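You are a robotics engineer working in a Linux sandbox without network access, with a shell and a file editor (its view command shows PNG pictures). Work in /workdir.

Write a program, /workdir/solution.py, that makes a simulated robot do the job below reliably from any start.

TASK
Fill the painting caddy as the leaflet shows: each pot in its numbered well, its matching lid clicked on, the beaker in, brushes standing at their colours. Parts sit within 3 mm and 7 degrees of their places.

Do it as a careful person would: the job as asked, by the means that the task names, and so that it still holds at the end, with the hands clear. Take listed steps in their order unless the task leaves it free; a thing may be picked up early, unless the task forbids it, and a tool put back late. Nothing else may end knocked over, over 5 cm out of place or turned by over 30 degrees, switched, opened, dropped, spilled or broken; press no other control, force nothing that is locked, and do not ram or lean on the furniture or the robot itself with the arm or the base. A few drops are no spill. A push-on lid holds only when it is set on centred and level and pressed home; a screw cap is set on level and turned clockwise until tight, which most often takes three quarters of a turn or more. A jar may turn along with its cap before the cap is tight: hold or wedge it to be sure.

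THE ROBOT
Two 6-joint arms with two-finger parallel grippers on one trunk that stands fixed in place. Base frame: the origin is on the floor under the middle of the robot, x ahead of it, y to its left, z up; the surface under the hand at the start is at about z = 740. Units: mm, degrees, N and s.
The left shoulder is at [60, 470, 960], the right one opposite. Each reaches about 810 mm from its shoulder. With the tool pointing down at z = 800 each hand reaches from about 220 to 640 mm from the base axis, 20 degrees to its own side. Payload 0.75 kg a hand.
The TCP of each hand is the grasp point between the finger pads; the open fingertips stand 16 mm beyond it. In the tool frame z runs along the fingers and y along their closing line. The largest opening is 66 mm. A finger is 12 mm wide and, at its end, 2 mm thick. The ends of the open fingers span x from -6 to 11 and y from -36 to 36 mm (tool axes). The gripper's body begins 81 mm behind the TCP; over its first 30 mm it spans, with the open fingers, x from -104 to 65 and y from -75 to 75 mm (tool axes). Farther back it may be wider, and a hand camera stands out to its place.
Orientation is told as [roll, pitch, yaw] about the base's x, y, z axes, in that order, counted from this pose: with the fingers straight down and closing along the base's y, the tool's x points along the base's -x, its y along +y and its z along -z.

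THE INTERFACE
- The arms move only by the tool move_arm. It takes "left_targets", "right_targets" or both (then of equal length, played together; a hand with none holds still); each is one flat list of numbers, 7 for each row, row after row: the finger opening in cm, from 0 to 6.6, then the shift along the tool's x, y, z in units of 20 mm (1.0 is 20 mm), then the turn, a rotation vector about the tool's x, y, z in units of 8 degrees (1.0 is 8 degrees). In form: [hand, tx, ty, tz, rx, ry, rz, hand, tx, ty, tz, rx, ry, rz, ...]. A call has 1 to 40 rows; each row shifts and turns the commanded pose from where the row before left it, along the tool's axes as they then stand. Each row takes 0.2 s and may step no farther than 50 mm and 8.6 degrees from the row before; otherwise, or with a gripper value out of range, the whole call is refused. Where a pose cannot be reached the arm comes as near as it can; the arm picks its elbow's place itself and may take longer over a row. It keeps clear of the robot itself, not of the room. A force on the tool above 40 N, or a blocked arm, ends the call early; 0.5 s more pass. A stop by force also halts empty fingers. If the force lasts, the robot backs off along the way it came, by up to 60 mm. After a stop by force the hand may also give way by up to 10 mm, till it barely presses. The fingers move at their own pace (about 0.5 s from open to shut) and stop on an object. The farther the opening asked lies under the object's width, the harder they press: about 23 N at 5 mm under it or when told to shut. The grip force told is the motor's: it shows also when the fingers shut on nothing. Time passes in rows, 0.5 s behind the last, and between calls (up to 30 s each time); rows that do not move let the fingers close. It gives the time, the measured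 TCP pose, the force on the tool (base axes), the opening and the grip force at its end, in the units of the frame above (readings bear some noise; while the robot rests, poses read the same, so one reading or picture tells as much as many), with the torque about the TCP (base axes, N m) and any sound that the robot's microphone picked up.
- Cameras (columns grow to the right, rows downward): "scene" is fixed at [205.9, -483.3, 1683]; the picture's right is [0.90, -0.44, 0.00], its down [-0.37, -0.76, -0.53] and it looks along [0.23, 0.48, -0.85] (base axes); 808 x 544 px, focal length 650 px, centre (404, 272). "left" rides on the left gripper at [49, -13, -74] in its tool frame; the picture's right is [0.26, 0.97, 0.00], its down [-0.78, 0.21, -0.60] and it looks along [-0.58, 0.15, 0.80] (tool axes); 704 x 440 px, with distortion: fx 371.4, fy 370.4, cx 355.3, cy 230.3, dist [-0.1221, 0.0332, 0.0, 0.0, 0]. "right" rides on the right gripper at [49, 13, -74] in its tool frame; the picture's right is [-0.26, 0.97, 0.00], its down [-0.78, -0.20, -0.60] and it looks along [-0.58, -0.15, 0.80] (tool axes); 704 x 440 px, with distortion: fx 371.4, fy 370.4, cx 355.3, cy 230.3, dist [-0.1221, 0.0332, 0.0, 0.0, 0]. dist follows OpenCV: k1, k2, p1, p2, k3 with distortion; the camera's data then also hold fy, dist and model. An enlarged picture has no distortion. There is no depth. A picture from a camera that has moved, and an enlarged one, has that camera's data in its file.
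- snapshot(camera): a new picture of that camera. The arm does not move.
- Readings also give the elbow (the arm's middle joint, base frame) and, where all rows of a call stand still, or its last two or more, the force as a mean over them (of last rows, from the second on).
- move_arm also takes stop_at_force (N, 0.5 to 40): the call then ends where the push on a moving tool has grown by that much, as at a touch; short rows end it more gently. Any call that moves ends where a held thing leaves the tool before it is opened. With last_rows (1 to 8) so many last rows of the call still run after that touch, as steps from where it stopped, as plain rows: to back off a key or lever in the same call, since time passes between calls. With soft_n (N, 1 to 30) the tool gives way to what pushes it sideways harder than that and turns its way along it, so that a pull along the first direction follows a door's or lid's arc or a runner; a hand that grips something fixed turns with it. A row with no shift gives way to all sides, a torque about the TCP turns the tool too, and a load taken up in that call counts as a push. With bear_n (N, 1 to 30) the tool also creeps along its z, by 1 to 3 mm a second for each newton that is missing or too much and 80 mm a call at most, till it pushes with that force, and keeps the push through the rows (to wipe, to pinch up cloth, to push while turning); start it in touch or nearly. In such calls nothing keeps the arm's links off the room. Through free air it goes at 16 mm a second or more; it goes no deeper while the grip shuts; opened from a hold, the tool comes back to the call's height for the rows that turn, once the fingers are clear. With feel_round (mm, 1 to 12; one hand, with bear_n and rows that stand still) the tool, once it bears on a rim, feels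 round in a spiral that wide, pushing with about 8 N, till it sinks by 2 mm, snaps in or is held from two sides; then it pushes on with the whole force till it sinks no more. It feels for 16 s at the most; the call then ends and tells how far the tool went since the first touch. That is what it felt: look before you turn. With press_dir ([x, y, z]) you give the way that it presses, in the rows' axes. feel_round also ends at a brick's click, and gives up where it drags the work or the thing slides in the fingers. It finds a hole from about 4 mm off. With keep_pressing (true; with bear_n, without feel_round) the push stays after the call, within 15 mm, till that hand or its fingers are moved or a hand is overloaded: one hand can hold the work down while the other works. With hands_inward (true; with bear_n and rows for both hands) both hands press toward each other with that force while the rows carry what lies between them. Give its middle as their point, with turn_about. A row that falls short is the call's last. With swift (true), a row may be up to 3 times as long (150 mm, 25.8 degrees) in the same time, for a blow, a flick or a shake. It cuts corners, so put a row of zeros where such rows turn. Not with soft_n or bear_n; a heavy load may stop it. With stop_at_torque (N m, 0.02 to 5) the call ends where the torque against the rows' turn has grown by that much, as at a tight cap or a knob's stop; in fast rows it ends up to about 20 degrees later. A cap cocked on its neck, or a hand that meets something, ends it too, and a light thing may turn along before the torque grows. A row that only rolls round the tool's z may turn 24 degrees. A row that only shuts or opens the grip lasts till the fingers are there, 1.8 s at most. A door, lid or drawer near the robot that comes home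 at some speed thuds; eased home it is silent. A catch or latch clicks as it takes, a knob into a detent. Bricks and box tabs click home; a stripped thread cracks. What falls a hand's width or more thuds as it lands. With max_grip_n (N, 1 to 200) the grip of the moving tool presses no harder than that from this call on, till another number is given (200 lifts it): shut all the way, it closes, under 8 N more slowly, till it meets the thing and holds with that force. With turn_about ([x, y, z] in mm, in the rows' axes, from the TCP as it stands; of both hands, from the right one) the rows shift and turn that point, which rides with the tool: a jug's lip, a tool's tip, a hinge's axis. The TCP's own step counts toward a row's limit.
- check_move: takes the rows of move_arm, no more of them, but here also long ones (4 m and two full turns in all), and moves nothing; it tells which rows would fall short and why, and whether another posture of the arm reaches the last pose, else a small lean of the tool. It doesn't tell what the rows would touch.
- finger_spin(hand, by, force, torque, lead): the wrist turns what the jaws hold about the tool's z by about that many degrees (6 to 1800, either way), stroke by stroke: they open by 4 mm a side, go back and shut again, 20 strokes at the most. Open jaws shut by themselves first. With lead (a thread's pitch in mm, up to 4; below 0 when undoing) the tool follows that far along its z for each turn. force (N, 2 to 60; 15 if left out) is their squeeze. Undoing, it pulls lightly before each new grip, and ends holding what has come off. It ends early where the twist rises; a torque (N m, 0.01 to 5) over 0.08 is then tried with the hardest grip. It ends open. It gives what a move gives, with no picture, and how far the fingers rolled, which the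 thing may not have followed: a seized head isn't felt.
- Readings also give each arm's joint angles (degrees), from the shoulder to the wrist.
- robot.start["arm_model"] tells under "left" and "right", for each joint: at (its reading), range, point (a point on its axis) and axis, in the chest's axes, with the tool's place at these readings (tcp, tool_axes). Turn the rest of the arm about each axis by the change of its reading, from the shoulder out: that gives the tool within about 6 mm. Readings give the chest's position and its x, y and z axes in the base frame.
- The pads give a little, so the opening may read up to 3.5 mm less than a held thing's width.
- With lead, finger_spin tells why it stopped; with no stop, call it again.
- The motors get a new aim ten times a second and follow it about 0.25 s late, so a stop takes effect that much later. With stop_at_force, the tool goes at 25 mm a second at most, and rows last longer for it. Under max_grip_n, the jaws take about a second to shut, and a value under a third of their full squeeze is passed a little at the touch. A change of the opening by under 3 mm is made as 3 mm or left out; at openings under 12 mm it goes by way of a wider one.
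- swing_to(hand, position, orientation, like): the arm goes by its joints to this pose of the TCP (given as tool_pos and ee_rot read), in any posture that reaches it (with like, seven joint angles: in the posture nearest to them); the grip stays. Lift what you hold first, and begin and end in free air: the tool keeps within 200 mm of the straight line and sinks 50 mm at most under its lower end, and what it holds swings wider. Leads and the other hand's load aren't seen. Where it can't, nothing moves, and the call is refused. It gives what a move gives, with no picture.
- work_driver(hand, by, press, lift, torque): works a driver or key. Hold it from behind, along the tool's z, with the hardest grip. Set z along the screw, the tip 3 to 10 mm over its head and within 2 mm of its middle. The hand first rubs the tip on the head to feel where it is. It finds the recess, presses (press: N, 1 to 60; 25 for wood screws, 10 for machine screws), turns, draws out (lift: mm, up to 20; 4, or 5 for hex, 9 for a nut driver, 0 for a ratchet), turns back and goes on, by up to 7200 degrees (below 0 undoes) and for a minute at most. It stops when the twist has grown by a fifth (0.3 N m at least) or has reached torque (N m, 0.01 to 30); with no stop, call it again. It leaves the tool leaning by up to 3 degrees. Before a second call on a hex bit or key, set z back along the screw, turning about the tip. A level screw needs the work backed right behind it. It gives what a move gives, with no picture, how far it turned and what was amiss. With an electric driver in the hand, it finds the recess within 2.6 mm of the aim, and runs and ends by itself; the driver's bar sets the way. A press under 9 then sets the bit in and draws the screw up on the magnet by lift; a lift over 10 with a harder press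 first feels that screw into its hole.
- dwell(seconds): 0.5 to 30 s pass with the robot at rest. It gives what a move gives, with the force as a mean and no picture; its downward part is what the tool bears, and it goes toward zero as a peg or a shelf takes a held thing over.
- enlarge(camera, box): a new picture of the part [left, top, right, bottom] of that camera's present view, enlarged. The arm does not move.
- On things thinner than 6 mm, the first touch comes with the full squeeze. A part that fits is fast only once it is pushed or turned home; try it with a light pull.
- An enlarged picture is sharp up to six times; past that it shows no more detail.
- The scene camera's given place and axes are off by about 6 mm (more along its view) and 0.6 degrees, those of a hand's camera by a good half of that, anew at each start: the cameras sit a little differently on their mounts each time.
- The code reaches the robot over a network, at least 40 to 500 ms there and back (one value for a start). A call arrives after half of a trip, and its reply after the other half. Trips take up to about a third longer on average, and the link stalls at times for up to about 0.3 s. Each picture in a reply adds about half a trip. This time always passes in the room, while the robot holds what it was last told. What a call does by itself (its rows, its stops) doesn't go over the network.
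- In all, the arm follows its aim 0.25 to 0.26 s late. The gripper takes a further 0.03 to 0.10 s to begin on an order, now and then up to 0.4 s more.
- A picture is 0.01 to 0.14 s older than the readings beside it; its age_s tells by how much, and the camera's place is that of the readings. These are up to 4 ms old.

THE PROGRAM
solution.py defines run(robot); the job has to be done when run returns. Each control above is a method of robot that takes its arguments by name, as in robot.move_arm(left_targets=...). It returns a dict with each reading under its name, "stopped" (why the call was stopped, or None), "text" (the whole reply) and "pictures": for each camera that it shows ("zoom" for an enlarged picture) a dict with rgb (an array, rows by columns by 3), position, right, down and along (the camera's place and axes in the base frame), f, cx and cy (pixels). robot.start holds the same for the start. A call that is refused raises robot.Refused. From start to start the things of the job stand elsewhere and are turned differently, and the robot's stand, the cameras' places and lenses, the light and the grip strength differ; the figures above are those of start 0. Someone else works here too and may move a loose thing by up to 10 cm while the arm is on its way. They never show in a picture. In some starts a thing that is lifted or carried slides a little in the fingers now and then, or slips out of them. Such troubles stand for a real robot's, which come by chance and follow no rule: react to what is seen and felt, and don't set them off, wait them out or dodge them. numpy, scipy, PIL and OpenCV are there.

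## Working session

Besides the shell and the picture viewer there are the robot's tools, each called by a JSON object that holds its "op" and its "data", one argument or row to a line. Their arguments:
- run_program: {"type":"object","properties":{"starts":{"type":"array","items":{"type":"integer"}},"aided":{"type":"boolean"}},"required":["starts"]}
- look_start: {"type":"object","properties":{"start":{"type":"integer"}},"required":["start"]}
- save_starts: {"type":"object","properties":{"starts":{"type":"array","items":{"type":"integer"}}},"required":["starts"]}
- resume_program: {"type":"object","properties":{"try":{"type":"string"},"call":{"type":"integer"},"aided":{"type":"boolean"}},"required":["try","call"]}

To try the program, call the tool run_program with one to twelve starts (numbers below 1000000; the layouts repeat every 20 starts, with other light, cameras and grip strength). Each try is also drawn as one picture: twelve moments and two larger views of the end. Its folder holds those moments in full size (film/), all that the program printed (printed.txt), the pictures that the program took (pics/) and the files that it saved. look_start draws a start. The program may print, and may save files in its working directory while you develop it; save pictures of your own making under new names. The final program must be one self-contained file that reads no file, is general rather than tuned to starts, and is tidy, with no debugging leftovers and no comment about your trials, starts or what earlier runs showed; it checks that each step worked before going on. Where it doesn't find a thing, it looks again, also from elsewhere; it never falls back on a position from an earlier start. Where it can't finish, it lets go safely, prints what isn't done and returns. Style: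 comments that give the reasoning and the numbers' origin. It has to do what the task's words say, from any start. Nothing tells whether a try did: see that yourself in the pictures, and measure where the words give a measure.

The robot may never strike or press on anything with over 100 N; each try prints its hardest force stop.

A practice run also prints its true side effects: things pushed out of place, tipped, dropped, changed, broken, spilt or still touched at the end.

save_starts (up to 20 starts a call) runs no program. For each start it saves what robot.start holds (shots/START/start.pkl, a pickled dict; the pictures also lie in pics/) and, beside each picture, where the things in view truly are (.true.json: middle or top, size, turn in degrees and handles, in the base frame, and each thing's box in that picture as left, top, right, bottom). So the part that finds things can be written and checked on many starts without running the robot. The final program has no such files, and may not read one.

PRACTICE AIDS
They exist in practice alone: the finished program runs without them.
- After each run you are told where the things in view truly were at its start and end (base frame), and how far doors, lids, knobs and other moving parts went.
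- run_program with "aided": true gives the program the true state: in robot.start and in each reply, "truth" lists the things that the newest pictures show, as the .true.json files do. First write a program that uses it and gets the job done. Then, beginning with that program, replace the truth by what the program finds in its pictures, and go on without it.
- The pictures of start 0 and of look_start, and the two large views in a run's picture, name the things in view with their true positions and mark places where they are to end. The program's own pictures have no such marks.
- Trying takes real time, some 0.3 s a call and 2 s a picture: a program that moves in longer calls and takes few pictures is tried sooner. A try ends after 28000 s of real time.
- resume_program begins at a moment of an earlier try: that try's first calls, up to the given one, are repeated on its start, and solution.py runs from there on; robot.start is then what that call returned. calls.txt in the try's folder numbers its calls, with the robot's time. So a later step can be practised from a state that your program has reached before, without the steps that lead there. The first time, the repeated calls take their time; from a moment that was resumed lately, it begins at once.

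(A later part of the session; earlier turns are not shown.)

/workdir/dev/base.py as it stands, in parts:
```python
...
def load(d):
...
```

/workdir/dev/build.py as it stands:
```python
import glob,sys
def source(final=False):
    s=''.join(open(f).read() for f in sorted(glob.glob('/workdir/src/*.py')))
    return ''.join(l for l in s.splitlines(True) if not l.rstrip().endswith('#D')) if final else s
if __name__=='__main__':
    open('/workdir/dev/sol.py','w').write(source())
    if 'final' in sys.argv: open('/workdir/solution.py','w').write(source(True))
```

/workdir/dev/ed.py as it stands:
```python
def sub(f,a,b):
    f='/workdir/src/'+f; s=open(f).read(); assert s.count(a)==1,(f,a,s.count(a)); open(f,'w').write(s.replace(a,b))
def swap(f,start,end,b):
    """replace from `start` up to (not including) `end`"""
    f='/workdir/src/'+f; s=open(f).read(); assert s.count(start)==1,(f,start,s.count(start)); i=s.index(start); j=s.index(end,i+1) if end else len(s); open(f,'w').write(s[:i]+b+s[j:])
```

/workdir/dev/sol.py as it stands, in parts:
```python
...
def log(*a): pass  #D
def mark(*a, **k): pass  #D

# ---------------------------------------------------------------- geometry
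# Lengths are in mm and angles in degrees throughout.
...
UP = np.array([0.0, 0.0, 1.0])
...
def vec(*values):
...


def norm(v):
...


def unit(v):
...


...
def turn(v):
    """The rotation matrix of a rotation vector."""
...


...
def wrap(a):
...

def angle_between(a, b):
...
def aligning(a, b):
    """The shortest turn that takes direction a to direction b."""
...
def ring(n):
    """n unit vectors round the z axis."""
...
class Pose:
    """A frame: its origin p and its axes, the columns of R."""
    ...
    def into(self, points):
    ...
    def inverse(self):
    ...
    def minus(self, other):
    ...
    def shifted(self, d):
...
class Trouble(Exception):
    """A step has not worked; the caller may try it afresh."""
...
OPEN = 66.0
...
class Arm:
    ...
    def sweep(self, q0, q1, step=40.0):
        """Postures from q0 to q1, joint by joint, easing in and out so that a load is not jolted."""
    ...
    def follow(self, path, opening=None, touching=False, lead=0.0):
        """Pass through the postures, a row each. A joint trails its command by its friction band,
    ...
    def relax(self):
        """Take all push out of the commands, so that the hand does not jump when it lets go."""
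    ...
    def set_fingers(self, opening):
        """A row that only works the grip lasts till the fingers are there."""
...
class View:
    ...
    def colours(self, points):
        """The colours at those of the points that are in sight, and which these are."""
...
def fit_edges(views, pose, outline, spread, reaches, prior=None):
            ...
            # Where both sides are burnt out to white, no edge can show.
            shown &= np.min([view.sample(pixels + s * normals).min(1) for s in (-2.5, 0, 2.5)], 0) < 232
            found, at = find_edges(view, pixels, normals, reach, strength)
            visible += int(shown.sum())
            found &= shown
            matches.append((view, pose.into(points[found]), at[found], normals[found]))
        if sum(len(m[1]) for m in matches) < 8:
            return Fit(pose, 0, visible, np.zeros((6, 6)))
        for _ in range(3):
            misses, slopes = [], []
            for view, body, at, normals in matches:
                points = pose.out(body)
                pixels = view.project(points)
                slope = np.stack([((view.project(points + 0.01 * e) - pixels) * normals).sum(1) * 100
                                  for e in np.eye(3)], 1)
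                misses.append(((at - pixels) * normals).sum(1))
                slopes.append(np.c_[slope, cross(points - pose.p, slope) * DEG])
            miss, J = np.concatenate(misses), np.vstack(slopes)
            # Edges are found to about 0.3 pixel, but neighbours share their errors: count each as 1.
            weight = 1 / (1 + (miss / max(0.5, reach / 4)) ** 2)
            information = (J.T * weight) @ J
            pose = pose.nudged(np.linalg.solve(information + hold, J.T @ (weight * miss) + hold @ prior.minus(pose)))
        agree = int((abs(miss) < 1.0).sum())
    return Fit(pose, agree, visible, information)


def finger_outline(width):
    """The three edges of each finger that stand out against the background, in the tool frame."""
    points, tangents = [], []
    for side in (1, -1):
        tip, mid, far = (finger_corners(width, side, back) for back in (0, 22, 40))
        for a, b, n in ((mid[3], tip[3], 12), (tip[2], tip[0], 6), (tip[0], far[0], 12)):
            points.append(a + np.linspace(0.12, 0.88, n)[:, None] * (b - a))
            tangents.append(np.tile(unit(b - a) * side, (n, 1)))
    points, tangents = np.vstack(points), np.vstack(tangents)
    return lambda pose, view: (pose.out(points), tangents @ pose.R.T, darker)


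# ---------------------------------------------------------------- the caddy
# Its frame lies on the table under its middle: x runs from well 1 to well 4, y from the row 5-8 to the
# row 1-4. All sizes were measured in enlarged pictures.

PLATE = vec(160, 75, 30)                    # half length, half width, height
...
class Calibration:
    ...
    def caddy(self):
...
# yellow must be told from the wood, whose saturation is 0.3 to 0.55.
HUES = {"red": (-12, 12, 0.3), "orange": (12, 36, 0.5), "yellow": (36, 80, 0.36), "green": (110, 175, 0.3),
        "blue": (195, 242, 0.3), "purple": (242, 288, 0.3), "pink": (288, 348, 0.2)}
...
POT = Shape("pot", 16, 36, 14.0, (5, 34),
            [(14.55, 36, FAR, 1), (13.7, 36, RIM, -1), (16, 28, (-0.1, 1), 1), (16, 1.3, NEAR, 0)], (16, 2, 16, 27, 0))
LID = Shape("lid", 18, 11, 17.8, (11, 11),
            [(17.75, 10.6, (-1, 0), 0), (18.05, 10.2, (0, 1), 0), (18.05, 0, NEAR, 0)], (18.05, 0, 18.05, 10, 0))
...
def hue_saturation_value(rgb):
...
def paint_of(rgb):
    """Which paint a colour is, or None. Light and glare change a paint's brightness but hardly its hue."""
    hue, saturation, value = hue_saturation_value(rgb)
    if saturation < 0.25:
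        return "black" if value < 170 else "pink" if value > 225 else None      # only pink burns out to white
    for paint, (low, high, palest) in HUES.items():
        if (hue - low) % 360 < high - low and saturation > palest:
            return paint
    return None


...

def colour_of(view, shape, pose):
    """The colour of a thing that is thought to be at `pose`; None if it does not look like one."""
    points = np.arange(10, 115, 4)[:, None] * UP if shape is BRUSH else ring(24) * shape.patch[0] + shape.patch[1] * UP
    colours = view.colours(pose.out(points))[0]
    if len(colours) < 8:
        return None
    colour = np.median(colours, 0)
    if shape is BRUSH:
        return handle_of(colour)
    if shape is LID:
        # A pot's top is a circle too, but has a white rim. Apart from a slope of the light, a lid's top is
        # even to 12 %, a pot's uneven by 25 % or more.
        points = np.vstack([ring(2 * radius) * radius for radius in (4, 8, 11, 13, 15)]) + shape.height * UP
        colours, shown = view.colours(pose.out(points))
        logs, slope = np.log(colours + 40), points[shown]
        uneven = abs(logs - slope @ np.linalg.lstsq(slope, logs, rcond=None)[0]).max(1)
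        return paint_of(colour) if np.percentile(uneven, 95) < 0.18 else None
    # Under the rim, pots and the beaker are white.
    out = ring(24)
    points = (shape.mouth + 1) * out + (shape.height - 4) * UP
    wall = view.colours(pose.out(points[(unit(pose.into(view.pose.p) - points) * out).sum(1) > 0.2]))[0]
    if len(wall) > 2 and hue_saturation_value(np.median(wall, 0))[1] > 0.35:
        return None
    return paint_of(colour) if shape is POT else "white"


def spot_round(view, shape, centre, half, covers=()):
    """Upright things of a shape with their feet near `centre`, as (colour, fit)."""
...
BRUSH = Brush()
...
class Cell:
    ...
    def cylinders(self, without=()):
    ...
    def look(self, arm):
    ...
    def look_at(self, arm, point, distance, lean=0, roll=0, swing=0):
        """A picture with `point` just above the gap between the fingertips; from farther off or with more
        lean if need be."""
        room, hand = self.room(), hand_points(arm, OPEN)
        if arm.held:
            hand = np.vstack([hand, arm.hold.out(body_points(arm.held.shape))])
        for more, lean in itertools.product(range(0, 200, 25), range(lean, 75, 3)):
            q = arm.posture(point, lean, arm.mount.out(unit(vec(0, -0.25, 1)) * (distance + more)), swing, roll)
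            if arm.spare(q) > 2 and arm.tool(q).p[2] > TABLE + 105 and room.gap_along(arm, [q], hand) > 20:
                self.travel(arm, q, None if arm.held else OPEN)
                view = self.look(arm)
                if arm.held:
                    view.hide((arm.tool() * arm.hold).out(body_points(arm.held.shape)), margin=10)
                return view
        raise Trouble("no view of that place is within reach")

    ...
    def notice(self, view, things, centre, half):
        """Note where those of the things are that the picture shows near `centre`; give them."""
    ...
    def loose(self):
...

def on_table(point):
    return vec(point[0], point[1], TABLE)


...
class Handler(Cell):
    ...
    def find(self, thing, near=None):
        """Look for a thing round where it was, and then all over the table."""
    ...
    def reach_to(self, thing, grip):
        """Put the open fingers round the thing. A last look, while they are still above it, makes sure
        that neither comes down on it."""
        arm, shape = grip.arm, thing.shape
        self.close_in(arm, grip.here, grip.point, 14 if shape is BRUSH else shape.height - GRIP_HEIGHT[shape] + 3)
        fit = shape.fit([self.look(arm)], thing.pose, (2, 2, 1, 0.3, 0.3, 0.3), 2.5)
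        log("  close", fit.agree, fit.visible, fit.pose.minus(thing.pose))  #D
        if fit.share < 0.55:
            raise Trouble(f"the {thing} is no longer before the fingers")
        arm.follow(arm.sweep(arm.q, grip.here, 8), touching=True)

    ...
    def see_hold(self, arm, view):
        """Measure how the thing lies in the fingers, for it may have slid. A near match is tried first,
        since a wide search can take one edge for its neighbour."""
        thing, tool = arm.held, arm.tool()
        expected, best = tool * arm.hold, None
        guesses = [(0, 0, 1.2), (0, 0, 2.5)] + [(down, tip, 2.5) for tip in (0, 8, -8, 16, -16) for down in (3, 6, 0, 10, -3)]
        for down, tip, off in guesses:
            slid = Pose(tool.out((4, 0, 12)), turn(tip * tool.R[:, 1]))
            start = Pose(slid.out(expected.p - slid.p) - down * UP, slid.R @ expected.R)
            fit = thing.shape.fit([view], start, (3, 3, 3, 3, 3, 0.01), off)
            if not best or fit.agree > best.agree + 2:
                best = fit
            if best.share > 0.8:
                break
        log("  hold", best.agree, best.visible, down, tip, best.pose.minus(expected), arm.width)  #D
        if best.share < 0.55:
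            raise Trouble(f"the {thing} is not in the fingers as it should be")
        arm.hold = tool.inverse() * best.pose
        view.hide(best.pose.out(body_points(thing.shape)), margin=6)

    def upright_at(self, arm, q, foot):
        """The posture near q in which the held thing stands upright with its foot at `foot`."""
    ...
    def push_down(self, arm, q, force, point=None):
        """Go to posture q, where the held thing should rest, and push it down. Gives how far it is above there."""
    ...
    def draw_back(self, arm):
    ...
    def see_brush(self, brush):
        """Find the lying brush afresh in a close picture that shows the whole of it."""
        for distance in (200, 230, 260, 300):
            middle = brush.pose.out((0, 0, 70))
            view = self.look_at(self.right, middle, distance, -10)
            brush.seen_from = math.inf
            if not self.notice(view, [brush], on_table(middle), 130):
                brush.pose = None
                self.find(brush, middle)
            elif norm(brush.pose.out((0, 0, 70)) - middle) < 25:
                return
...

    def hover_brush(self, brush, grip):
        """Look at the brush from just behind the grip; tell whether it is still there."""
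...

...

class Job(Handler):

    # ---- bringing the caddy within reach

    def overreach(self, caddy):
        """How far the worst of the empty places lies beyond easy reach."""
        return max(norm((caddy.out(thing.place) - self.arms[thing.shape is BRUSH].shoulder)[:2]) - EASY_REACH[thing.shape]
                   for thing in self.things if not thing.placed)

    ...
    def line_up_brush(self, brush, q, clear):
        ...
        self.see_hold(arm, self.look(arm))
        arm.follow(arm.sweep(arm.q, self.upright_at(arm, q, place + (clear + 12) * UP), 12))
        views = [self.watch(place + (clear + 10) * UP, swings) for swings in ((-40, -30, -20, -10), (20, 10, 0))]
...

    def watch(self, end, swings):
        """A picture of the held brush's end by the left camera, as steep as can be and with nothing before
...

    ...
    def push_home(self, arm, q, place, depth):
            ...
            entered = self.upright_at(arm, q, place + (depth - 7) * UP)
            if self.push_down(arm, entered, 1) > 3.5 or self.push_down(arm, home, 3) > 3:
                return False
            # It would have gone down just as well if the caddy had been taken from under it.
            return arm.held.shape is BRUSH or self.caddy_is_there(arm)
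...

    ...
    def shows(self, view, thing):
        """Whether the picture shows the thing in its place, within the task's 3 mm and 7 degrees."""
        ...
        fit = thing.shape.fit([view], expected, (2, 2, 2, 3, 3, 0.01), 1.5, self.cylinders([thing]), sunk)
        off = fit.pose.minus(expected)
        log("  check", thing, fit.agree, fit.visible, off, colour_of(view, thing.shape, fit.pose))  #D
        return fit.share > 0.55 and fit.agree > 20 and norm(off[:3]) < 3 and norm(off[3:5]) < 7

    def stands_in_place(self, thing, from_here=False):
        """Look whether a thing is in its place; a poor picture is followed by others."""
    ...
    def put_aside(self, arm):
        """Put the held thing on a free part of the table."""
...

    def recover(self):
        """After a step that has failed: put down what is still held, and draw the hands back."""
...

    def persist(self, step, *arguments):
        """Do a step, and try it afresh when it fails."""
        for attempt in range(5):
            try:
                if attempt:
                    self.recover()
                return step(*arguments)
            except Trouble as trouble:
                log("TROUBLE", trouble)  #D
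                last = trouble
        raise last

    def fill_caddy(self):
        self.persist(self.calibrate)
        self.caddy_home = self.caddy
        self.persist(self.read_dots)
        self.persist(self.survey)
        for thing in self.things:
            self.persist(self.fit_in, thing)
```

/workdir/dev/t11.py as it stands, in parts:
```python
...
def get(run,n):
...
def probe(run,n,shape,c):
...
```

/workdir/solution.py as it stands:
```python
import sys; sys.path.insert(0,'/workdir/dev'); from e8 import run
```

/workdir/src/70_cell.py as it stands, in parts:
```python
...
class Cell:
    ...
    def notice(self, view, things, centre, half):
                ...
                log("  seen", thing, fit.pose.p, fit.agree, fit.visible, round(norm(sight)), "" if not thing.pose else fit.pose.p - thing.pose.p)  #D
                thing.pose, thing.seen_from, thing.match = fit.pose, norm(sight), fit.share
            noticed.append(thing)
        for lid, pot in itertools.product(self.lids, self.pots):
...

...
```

View /workdir/tmp/m.png

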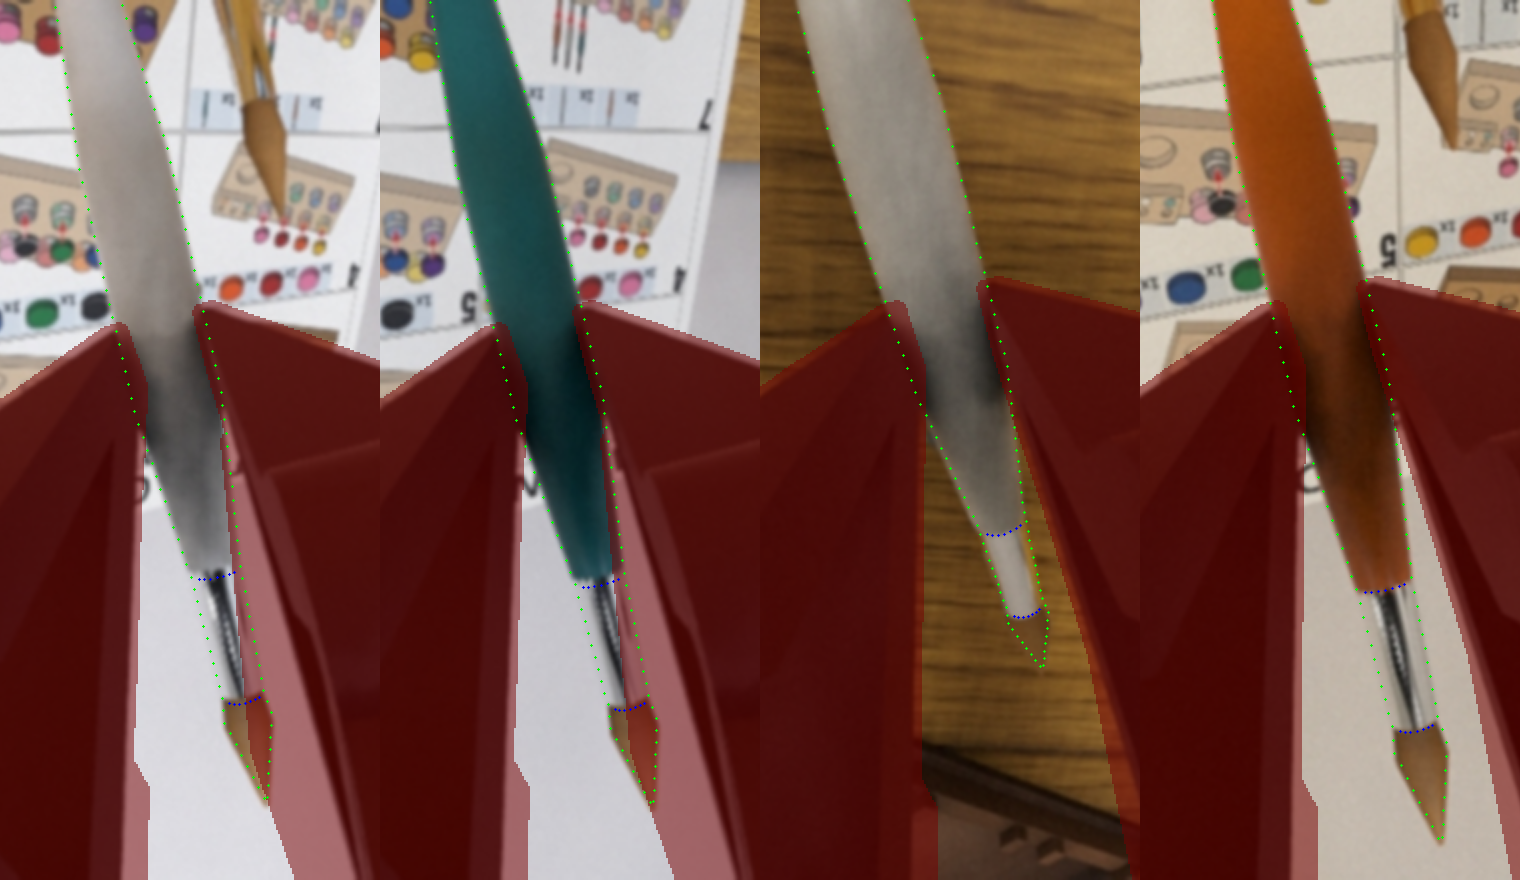

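```bash
cd /workdir/dev; cat > /tmp/e.py <<'E'
import sys; sys.path.insert(0,'/workdir/dev')
from ed import *
sub('50_things.py','"orange": (12, 36, 0.5), "yellow": (36, 80, 0.36)','"orange": (12, 32, 0.5), "yellow": (32, 80, 0.36)')
sub('50_things.py','''    if saturation < 0.25:
        return "black" if value < 170 else "pink" if value > 225 else None      # only pink burns out to white
''','''    if saturation < 0.18 and value < 150:
        return "black"
    if saturation < 0.25:
        return "pink" if min(rgb[0], rgb[2]) > 248 else None        # only pink burns out to white
''')
sub('50_things.py','''def colour_of(view, shape, pose):''','''def paint_on(view, shape, pose, top):
    """The paint of a pot or lid whose top has that colour. Where the red channel is burnt out, orange
    passes for yellow up to a hue of about 45, but the wall in its shade still tells them apart."""
    paint = paint_of(top)
    if paint != "yellow" or top.max() < 248:
        return paint
    out = np.tile(ring(36), (4, 1))
    points = shape.radius * out + np.repeat((0.55, 0.65, 0.75, 0.85), 36)[:, None] * shape.side[3] * UP
    wall = view.colours(pose.out(points[(unit(pose.into(view.pose.p) - points) * out).sum(1) > 0.25]))[0]
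    wall = wall[(wall.max(1) < 248) & (wall.min(1) < 0.45 * wall.max(1))]       # neither glare nor label
    if len(wall) > 5:
        return "orange" if hue_saturation_value(np.median(wall, 0))[0] < HUES["orange"][1] else "yellow"
    return "yellow" if hue_saturation_value(top)[0] > 47 else None


def colour_of(view, shape, pose):''')
sub('50_things.py','return paint_of(colour) if np.percentile','return paint_on(view, shape, pose, colour) if np.percentile')
sub('50_things.py','return paint_of(colour) if shape is POT else "white"','return paint_on(view, shape, pose, colour) if shape is POT else "white"')

sub('80_job.py','''            if not best or fit.agree > best.agree + 2:''','''            if not best or fit.agree > best.agree * (1.2 if down or tip else 1) + 2:''')
sub('80_job.py','''        """Measure how the thing lies in the fingers, for it may have slid. A near match is tried first,
        since a wide search can take one edge for its neighbour."""''','''        """Measure how the thing lies in the fingers, for it may have slid. A wide search can take one edge
        for its neighbour, so what it finds has to be clearly better than the near match."""''')
swap('80_job.py','''        for distance in (200, 230, 260, 300):''','''    def hover_brush''','''        for distance in (200, 240, 280):
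            middle = brush.pose.out((0, 0, 70))
            view = self.look_at(self.right, middle, distance, -10)
            brush.seen_from = math.inf
            if self.notice(view, [brush], on_table(middle), 130) and norm(brush.pose.out((0, 0, 70)) - middle) < 25:
                return
        brush.pose = None
        self.find(brush, middle)

''')
sub('80_job.py','''        fit = shape.fit([self.look(arm)], thing.pose, (2, 2, 1, 0.3, 0.3, 0.3), 2.5)
        log("  close", fit.agree, fit.visible, fit.pose.minus(thing.pose))  #D
''','''        view = self.look(arm)
        fit = shape.fit([view], thing.pose, (2, 2, 1, 0.3, 0.3, 0.3), 2.5)
        log("  close", fit.agree, fit.visible, fit.pose.minus(thing.pose), colour_of(view, shape, fit.pose))  #D
''')

swap('90_job.py','''        arm.follow(arm.sweep(arm.q, self.upright_at(arm, q, place + (clear + 12) * UP), 12))''','''    def watch''','''        for _ in range(3):
            arm.follow(arm.sweep(arm.q, self.upright_at(arm, q, place + (clear + 12) * UP), 12))
            views = [self.watch(place + (clear + 10) * UP, swings) for swings in ((-40, -30, -20, -10), (20, 10, 0))]
            if not all(views):
                return None
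            seen, tool = self.measure_brush(views), arm.tool()
            tilt = angle_between(seen.axis, UP)
            arm.hold = tool.inverse() * pivoted(tool * arm.hold, tool, aligning((tool * arm.hold).axis, seen.axis))
            if tilt < 3:
                return place - (seen.p - tool.out(arm.hold.p))
        raise Trouble(f"the {brush} does not stay upright in the fingers")

    def measure_brush(self, views):
        """The held brush's pose in the left camera's pictures. The readings may be 10 mm off here, and a
        fit finds a thin thing only from 3 mm."""
        arm, covers, steps = self.right, self.cylinders(), (-9, -4.5, 0, 4.5, 9)
        tool, best = arm.tool(), None
        for tip in (0, 6, -6, 12, -12):
            pose = pivoted(tool * arm.hold, tool, turn(tip * tool.R[:, 1]))
            for shifts in (itertools.product(steps, steps, (0,)), np.outer((-6, -3, 0, 3, 6), UP)):
                fit = max((BRUSH.fit(views, pose.shifted(vec(*shift)), (4, 4, 4, 1.5, 1.5, 0.01), 2.5, covers)
                           for shift in shifts), key=lambda f: f.agree)
                pose = fit.pose
            if not best or fit.agree > best.agree:
                best = fit
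            if best.share > 0.72:
                break
        log("  brush", best.agree, best.visible, best.pose.minus(tool * arm.hold), tip)  #D
        if best.share < 0.6:
            raise Trouble(f"the {arm.held} is not to be seen over its hole")
        return best.pose

''')
sub('80_job.py','''def on_table(point):''','''def pivoted(pose, tool, R):
    """The pose of a held thing after it has turned by R about the fingertips."""
    pivot = tool.out((4, 0, 12))
    return Pose(pivot + R @ (pose.p - pivot), R @ pose.R)


def on_table(point):''')
sub('80_job.py','''            slid = Pose(tool.out((4, 0, 12)), turn(tip * tool.R[:, 1]))
            start = Pose(slid.out(expected.p - slid.p) - down * UP, slid.R @ expected.R)
''','''            start = pivoted(expected, tool, turn(tip * tool.R[:, 1])).shifted(-down * UP)
''')
sub('90_job.py','''            if self.push_down(arm, entered, 1) > 3.5 or self.push_down(arm, home, 3) > 3:
                return False
''','''            high = self.push_down(arm, entered, 1)
            if 3.5 < high < 6.3:
                high = self.push_down(arm, entered, 5)      # it is on the chamfer, which can guide it in
            if high > 3.5 or self.push_down(arm, home, 3) > 3:
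                return False
''')
sub('90_job.py','''        off = fit.pose.minus(expected)
        log("  check", thing, fit.agree, fit.visible, off, colour_of(view, thing.shape, fit.pose))  #D
        return fit.share > 0.55 and fit.agree > 20 and norm(off[:3]) < 3 and norm(off[3:5]) < 7
''','''        # It is measured where it shows; too deep it cannot be.
        off = fit.pose.out(sunk * UP) - expected.out(sunk * UP)
        log("  check", thing, fit.agree, fit.visible, np.r_[off, fit.pose.minus(expected)[3:]], colour_of(view, thing.shape, fit.pose))  #D
        return (fit.share > 0.55 and fit.agree > 20 and norm(off * (1, 1, off[2] > 0)) < 3
                and angle_between(fit.pose.axis, UP) < 7 and colour_of(view, thing.shape, fit.pose) in (thing.colour, None))
''')
sub('90_job.py','''class Job(Handler):

''','''class Job(Handler):

    def __init__(self, robot):
        super().__init__(robot)
        self.caddy_home = None      # where the caddy stood before the robot drew it

''')
swap('90_job.py','''    def persist(self''',None,'''    def persist(self, step, *arguments):
        """Do a step, and try it afresh when it fails; tell whether it has worked."""
        for _ in range(5):
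            try:
                step(*arguments)
                return True
            except (Trouble, self.robot.Refused) as trouble:
                log("TROUBLE", trouble)  #D
                reason = trouble
                self.make_safe()
        print(f"Giving up on a step: {reason}.")
        return False

    def make_safe(self):
        """Empty the hands. What cannot be put aside is let go of at the last, wherever it is."""
        for attempt in range(4):
            try:
                return self.recover(attempt < 3)
            except (Trouble, self.robot.Refused) as trouble:
                log("TROUBLE in recovery", trouble)  #D
                continue

    def inspect(self):
        """Look over the whole of the caddy again; a pot is checked by its lid."""
        things = [thing for thing in self.things if thing.placed]
        things = [thing for thing in things if thing.shape is not POT or not self.lids[self.pots.index(thing)].placed]
        for x in (-100, 0, 110):
            view = self.look_at(self.left, self.caddy.out((x, 10, PLATE[2] + 20)), 250, 20)
            things = [thing for thing in things if not self.shows(view, thing)]
        for thing in things:
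            if not self.stands_in_place(thing):
                thing.pose = None

    def fill_caddy(self):
        if not self.persist(self.calibrate):
            return
        self.caddy_home = self.caddy
        self.persist(self.read_dots)
        self.persist(self.survey)
        dump(self, "survey")  #D
        for _ in range(2):
            for thing in self.things:
                if not thing.placed and (thing.shape is not LID or self.pots[self.lids.index(thing)].placed):
                    self.persist(self.fit_in, thing)
                    dump(self, str(thing).replace(" ", "_"))  #D
            self.persist(self.inspect)
            if not self.loose():
                return


def run(robot):
    job = Job(robot)
    job.fill_caddy()
    for arm in job.arms:
        job.persist(job.park, arm)
    missing = [str(thing) for thing in job.things if not thing.placed]
    log("DONE" if not missing else "NOT DONE", missing)  #D
    print("Not in place: " + ", ".join(missing) + "." if missing else "The caddy is filled.")
''')
swap('90_job.py','''    def recover(self''','''    def persist(self''','''    def recover(self, gently):
        """After a step that has failed: put down what is still held, and draw the hands back."""
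        for arm in self.arms:
            if arm in self.parked:
                continue
            arm.relax()
            thing = arm.held
            if thing and gently and arm.width > 2 * thing.shape.radius - 7:
                self.put_aside(arm)
                continue
            arm.held = None
            arm.set_fingers(min(OPEN, max(arm.opening, arm.width + 13)))
            self.draw_back(arm)
            if thing:
                thing.pose, thing.lies_at = None, BRUSH.radius
                self.find(thing, arm.tool().p)

''')
sub('10_geometry.py','''def mark(*a, **k): pass  #D
''','''def mark(*a, **k): pass  #D
def dump(*a): pass  #D
''')
E
python3 /tmp/e.py && python3 build.py && cat > e9.py <<'E'
import dbg,sol,traceback,time
def run(robot):
    robot=dbg.wrap(robot); sol.dump=dbg.dump
    try: sol.run(robot); sol.log('cpu',time.process_time())
    except Exception: sol.log('FAILED',traceback.format_exc())
E
echo "import sys; sys.path.insert(0,'/workdir/dev'); from e9 import run" > ../solution.py
python3 - <<'E'
from sol import *
import pickle,collections
D=pickle.load(open('../tmp/col6.pkl','rb'))
print(collections.Counter((col,paint_of(top)) for col,sh,run,t,top,w in D))
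E
python3 - <<'E'
from t11 import *
probe('016_start2003',65,POT,(338,280))
import re
print([l for l in open('../runs/016_start2003/log.txt') if 'seen yellow pot' in l or 'seen orange pot' in l][:6])
E
```

```text
Counter({('red', 'red'): 158, ('orange', 'orange'): 149, ('yellow', 'yellow'): 133, ('green', 'green'): 114, ('black', 'black'): 97, ('blue', 'blue'): 95, ('purple', 'purple'): 64, ('pink', 'pink'): 52, ('orange', 'yellow'): 5, ('blue', None): 2, ('red', None): 1})
016_start2003 65 elev 0.5
['[35]   seen yellow pot [398.84 462.33 740.2 ] 87 97 338 \n', '[41]   seen orange pot [399.62 462.31 740.02] 101 106 383 \n']
```

```bash
cd /workdir/dev; cat > /tmp/e.py <<'E'
import sys; sys.path.insert(0,'/workdir/dev')
from ed import *
sub('70_cell.py','''                thing.pose, thing.seen_from, thing.match = fit.pose, norm(sight), fit.share
''','''                for other in self.loose():
                    if other.shape is thing.shape and other.pose and norm(other.pose.p - fit.pose.p) < 12:
                        other.pose = None       # it has been moved, or mistaken for this one
                thing.pose, thing.seen_from, thing.match = fit.pose, norm(sight), fit.share
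''')
E
python3 /tmp/e.py; python3 build.py; python3 - <<'E'
from t11 import *
for n in (35,41,65,67):
    v,nn=get('016_start2003',n); print(n,[(c,f.pose.p.round()) for c,f in spot_round(v,POT,vec(450,430,740),200)])
E
```

```text
35 [('black', array([563., 359., 740.])), ('purple', array([485., 511., 740.])), ('blue', array([568., 439., 740.])), ('orange', array([399., 462., 740.])), ('red', array([628., 518., 740.]))]
41 [('green', array([431., 367., 740.])), ('purple', array([486., 511., 740.])), ('blue', array([569., 439., 740.])), ('yellow', array([406., 297., 740.])), ('red', array([629., 518., 740.])), ('orange', array([400., 462., 740.])), ('pink', array([338., 280., 740.]))]
65 [('green', array([428., 367., 740.])), ('purple', array([483., 510., 740.])), ('blue', array([565., 438., 740.])), ('red', array([624., 516., 740.]))]
67 [('orange', array([399., 462., 739.])), ('purple', array([483., 510., 740.])), ('green', array([429., 367., 739.]))]
```

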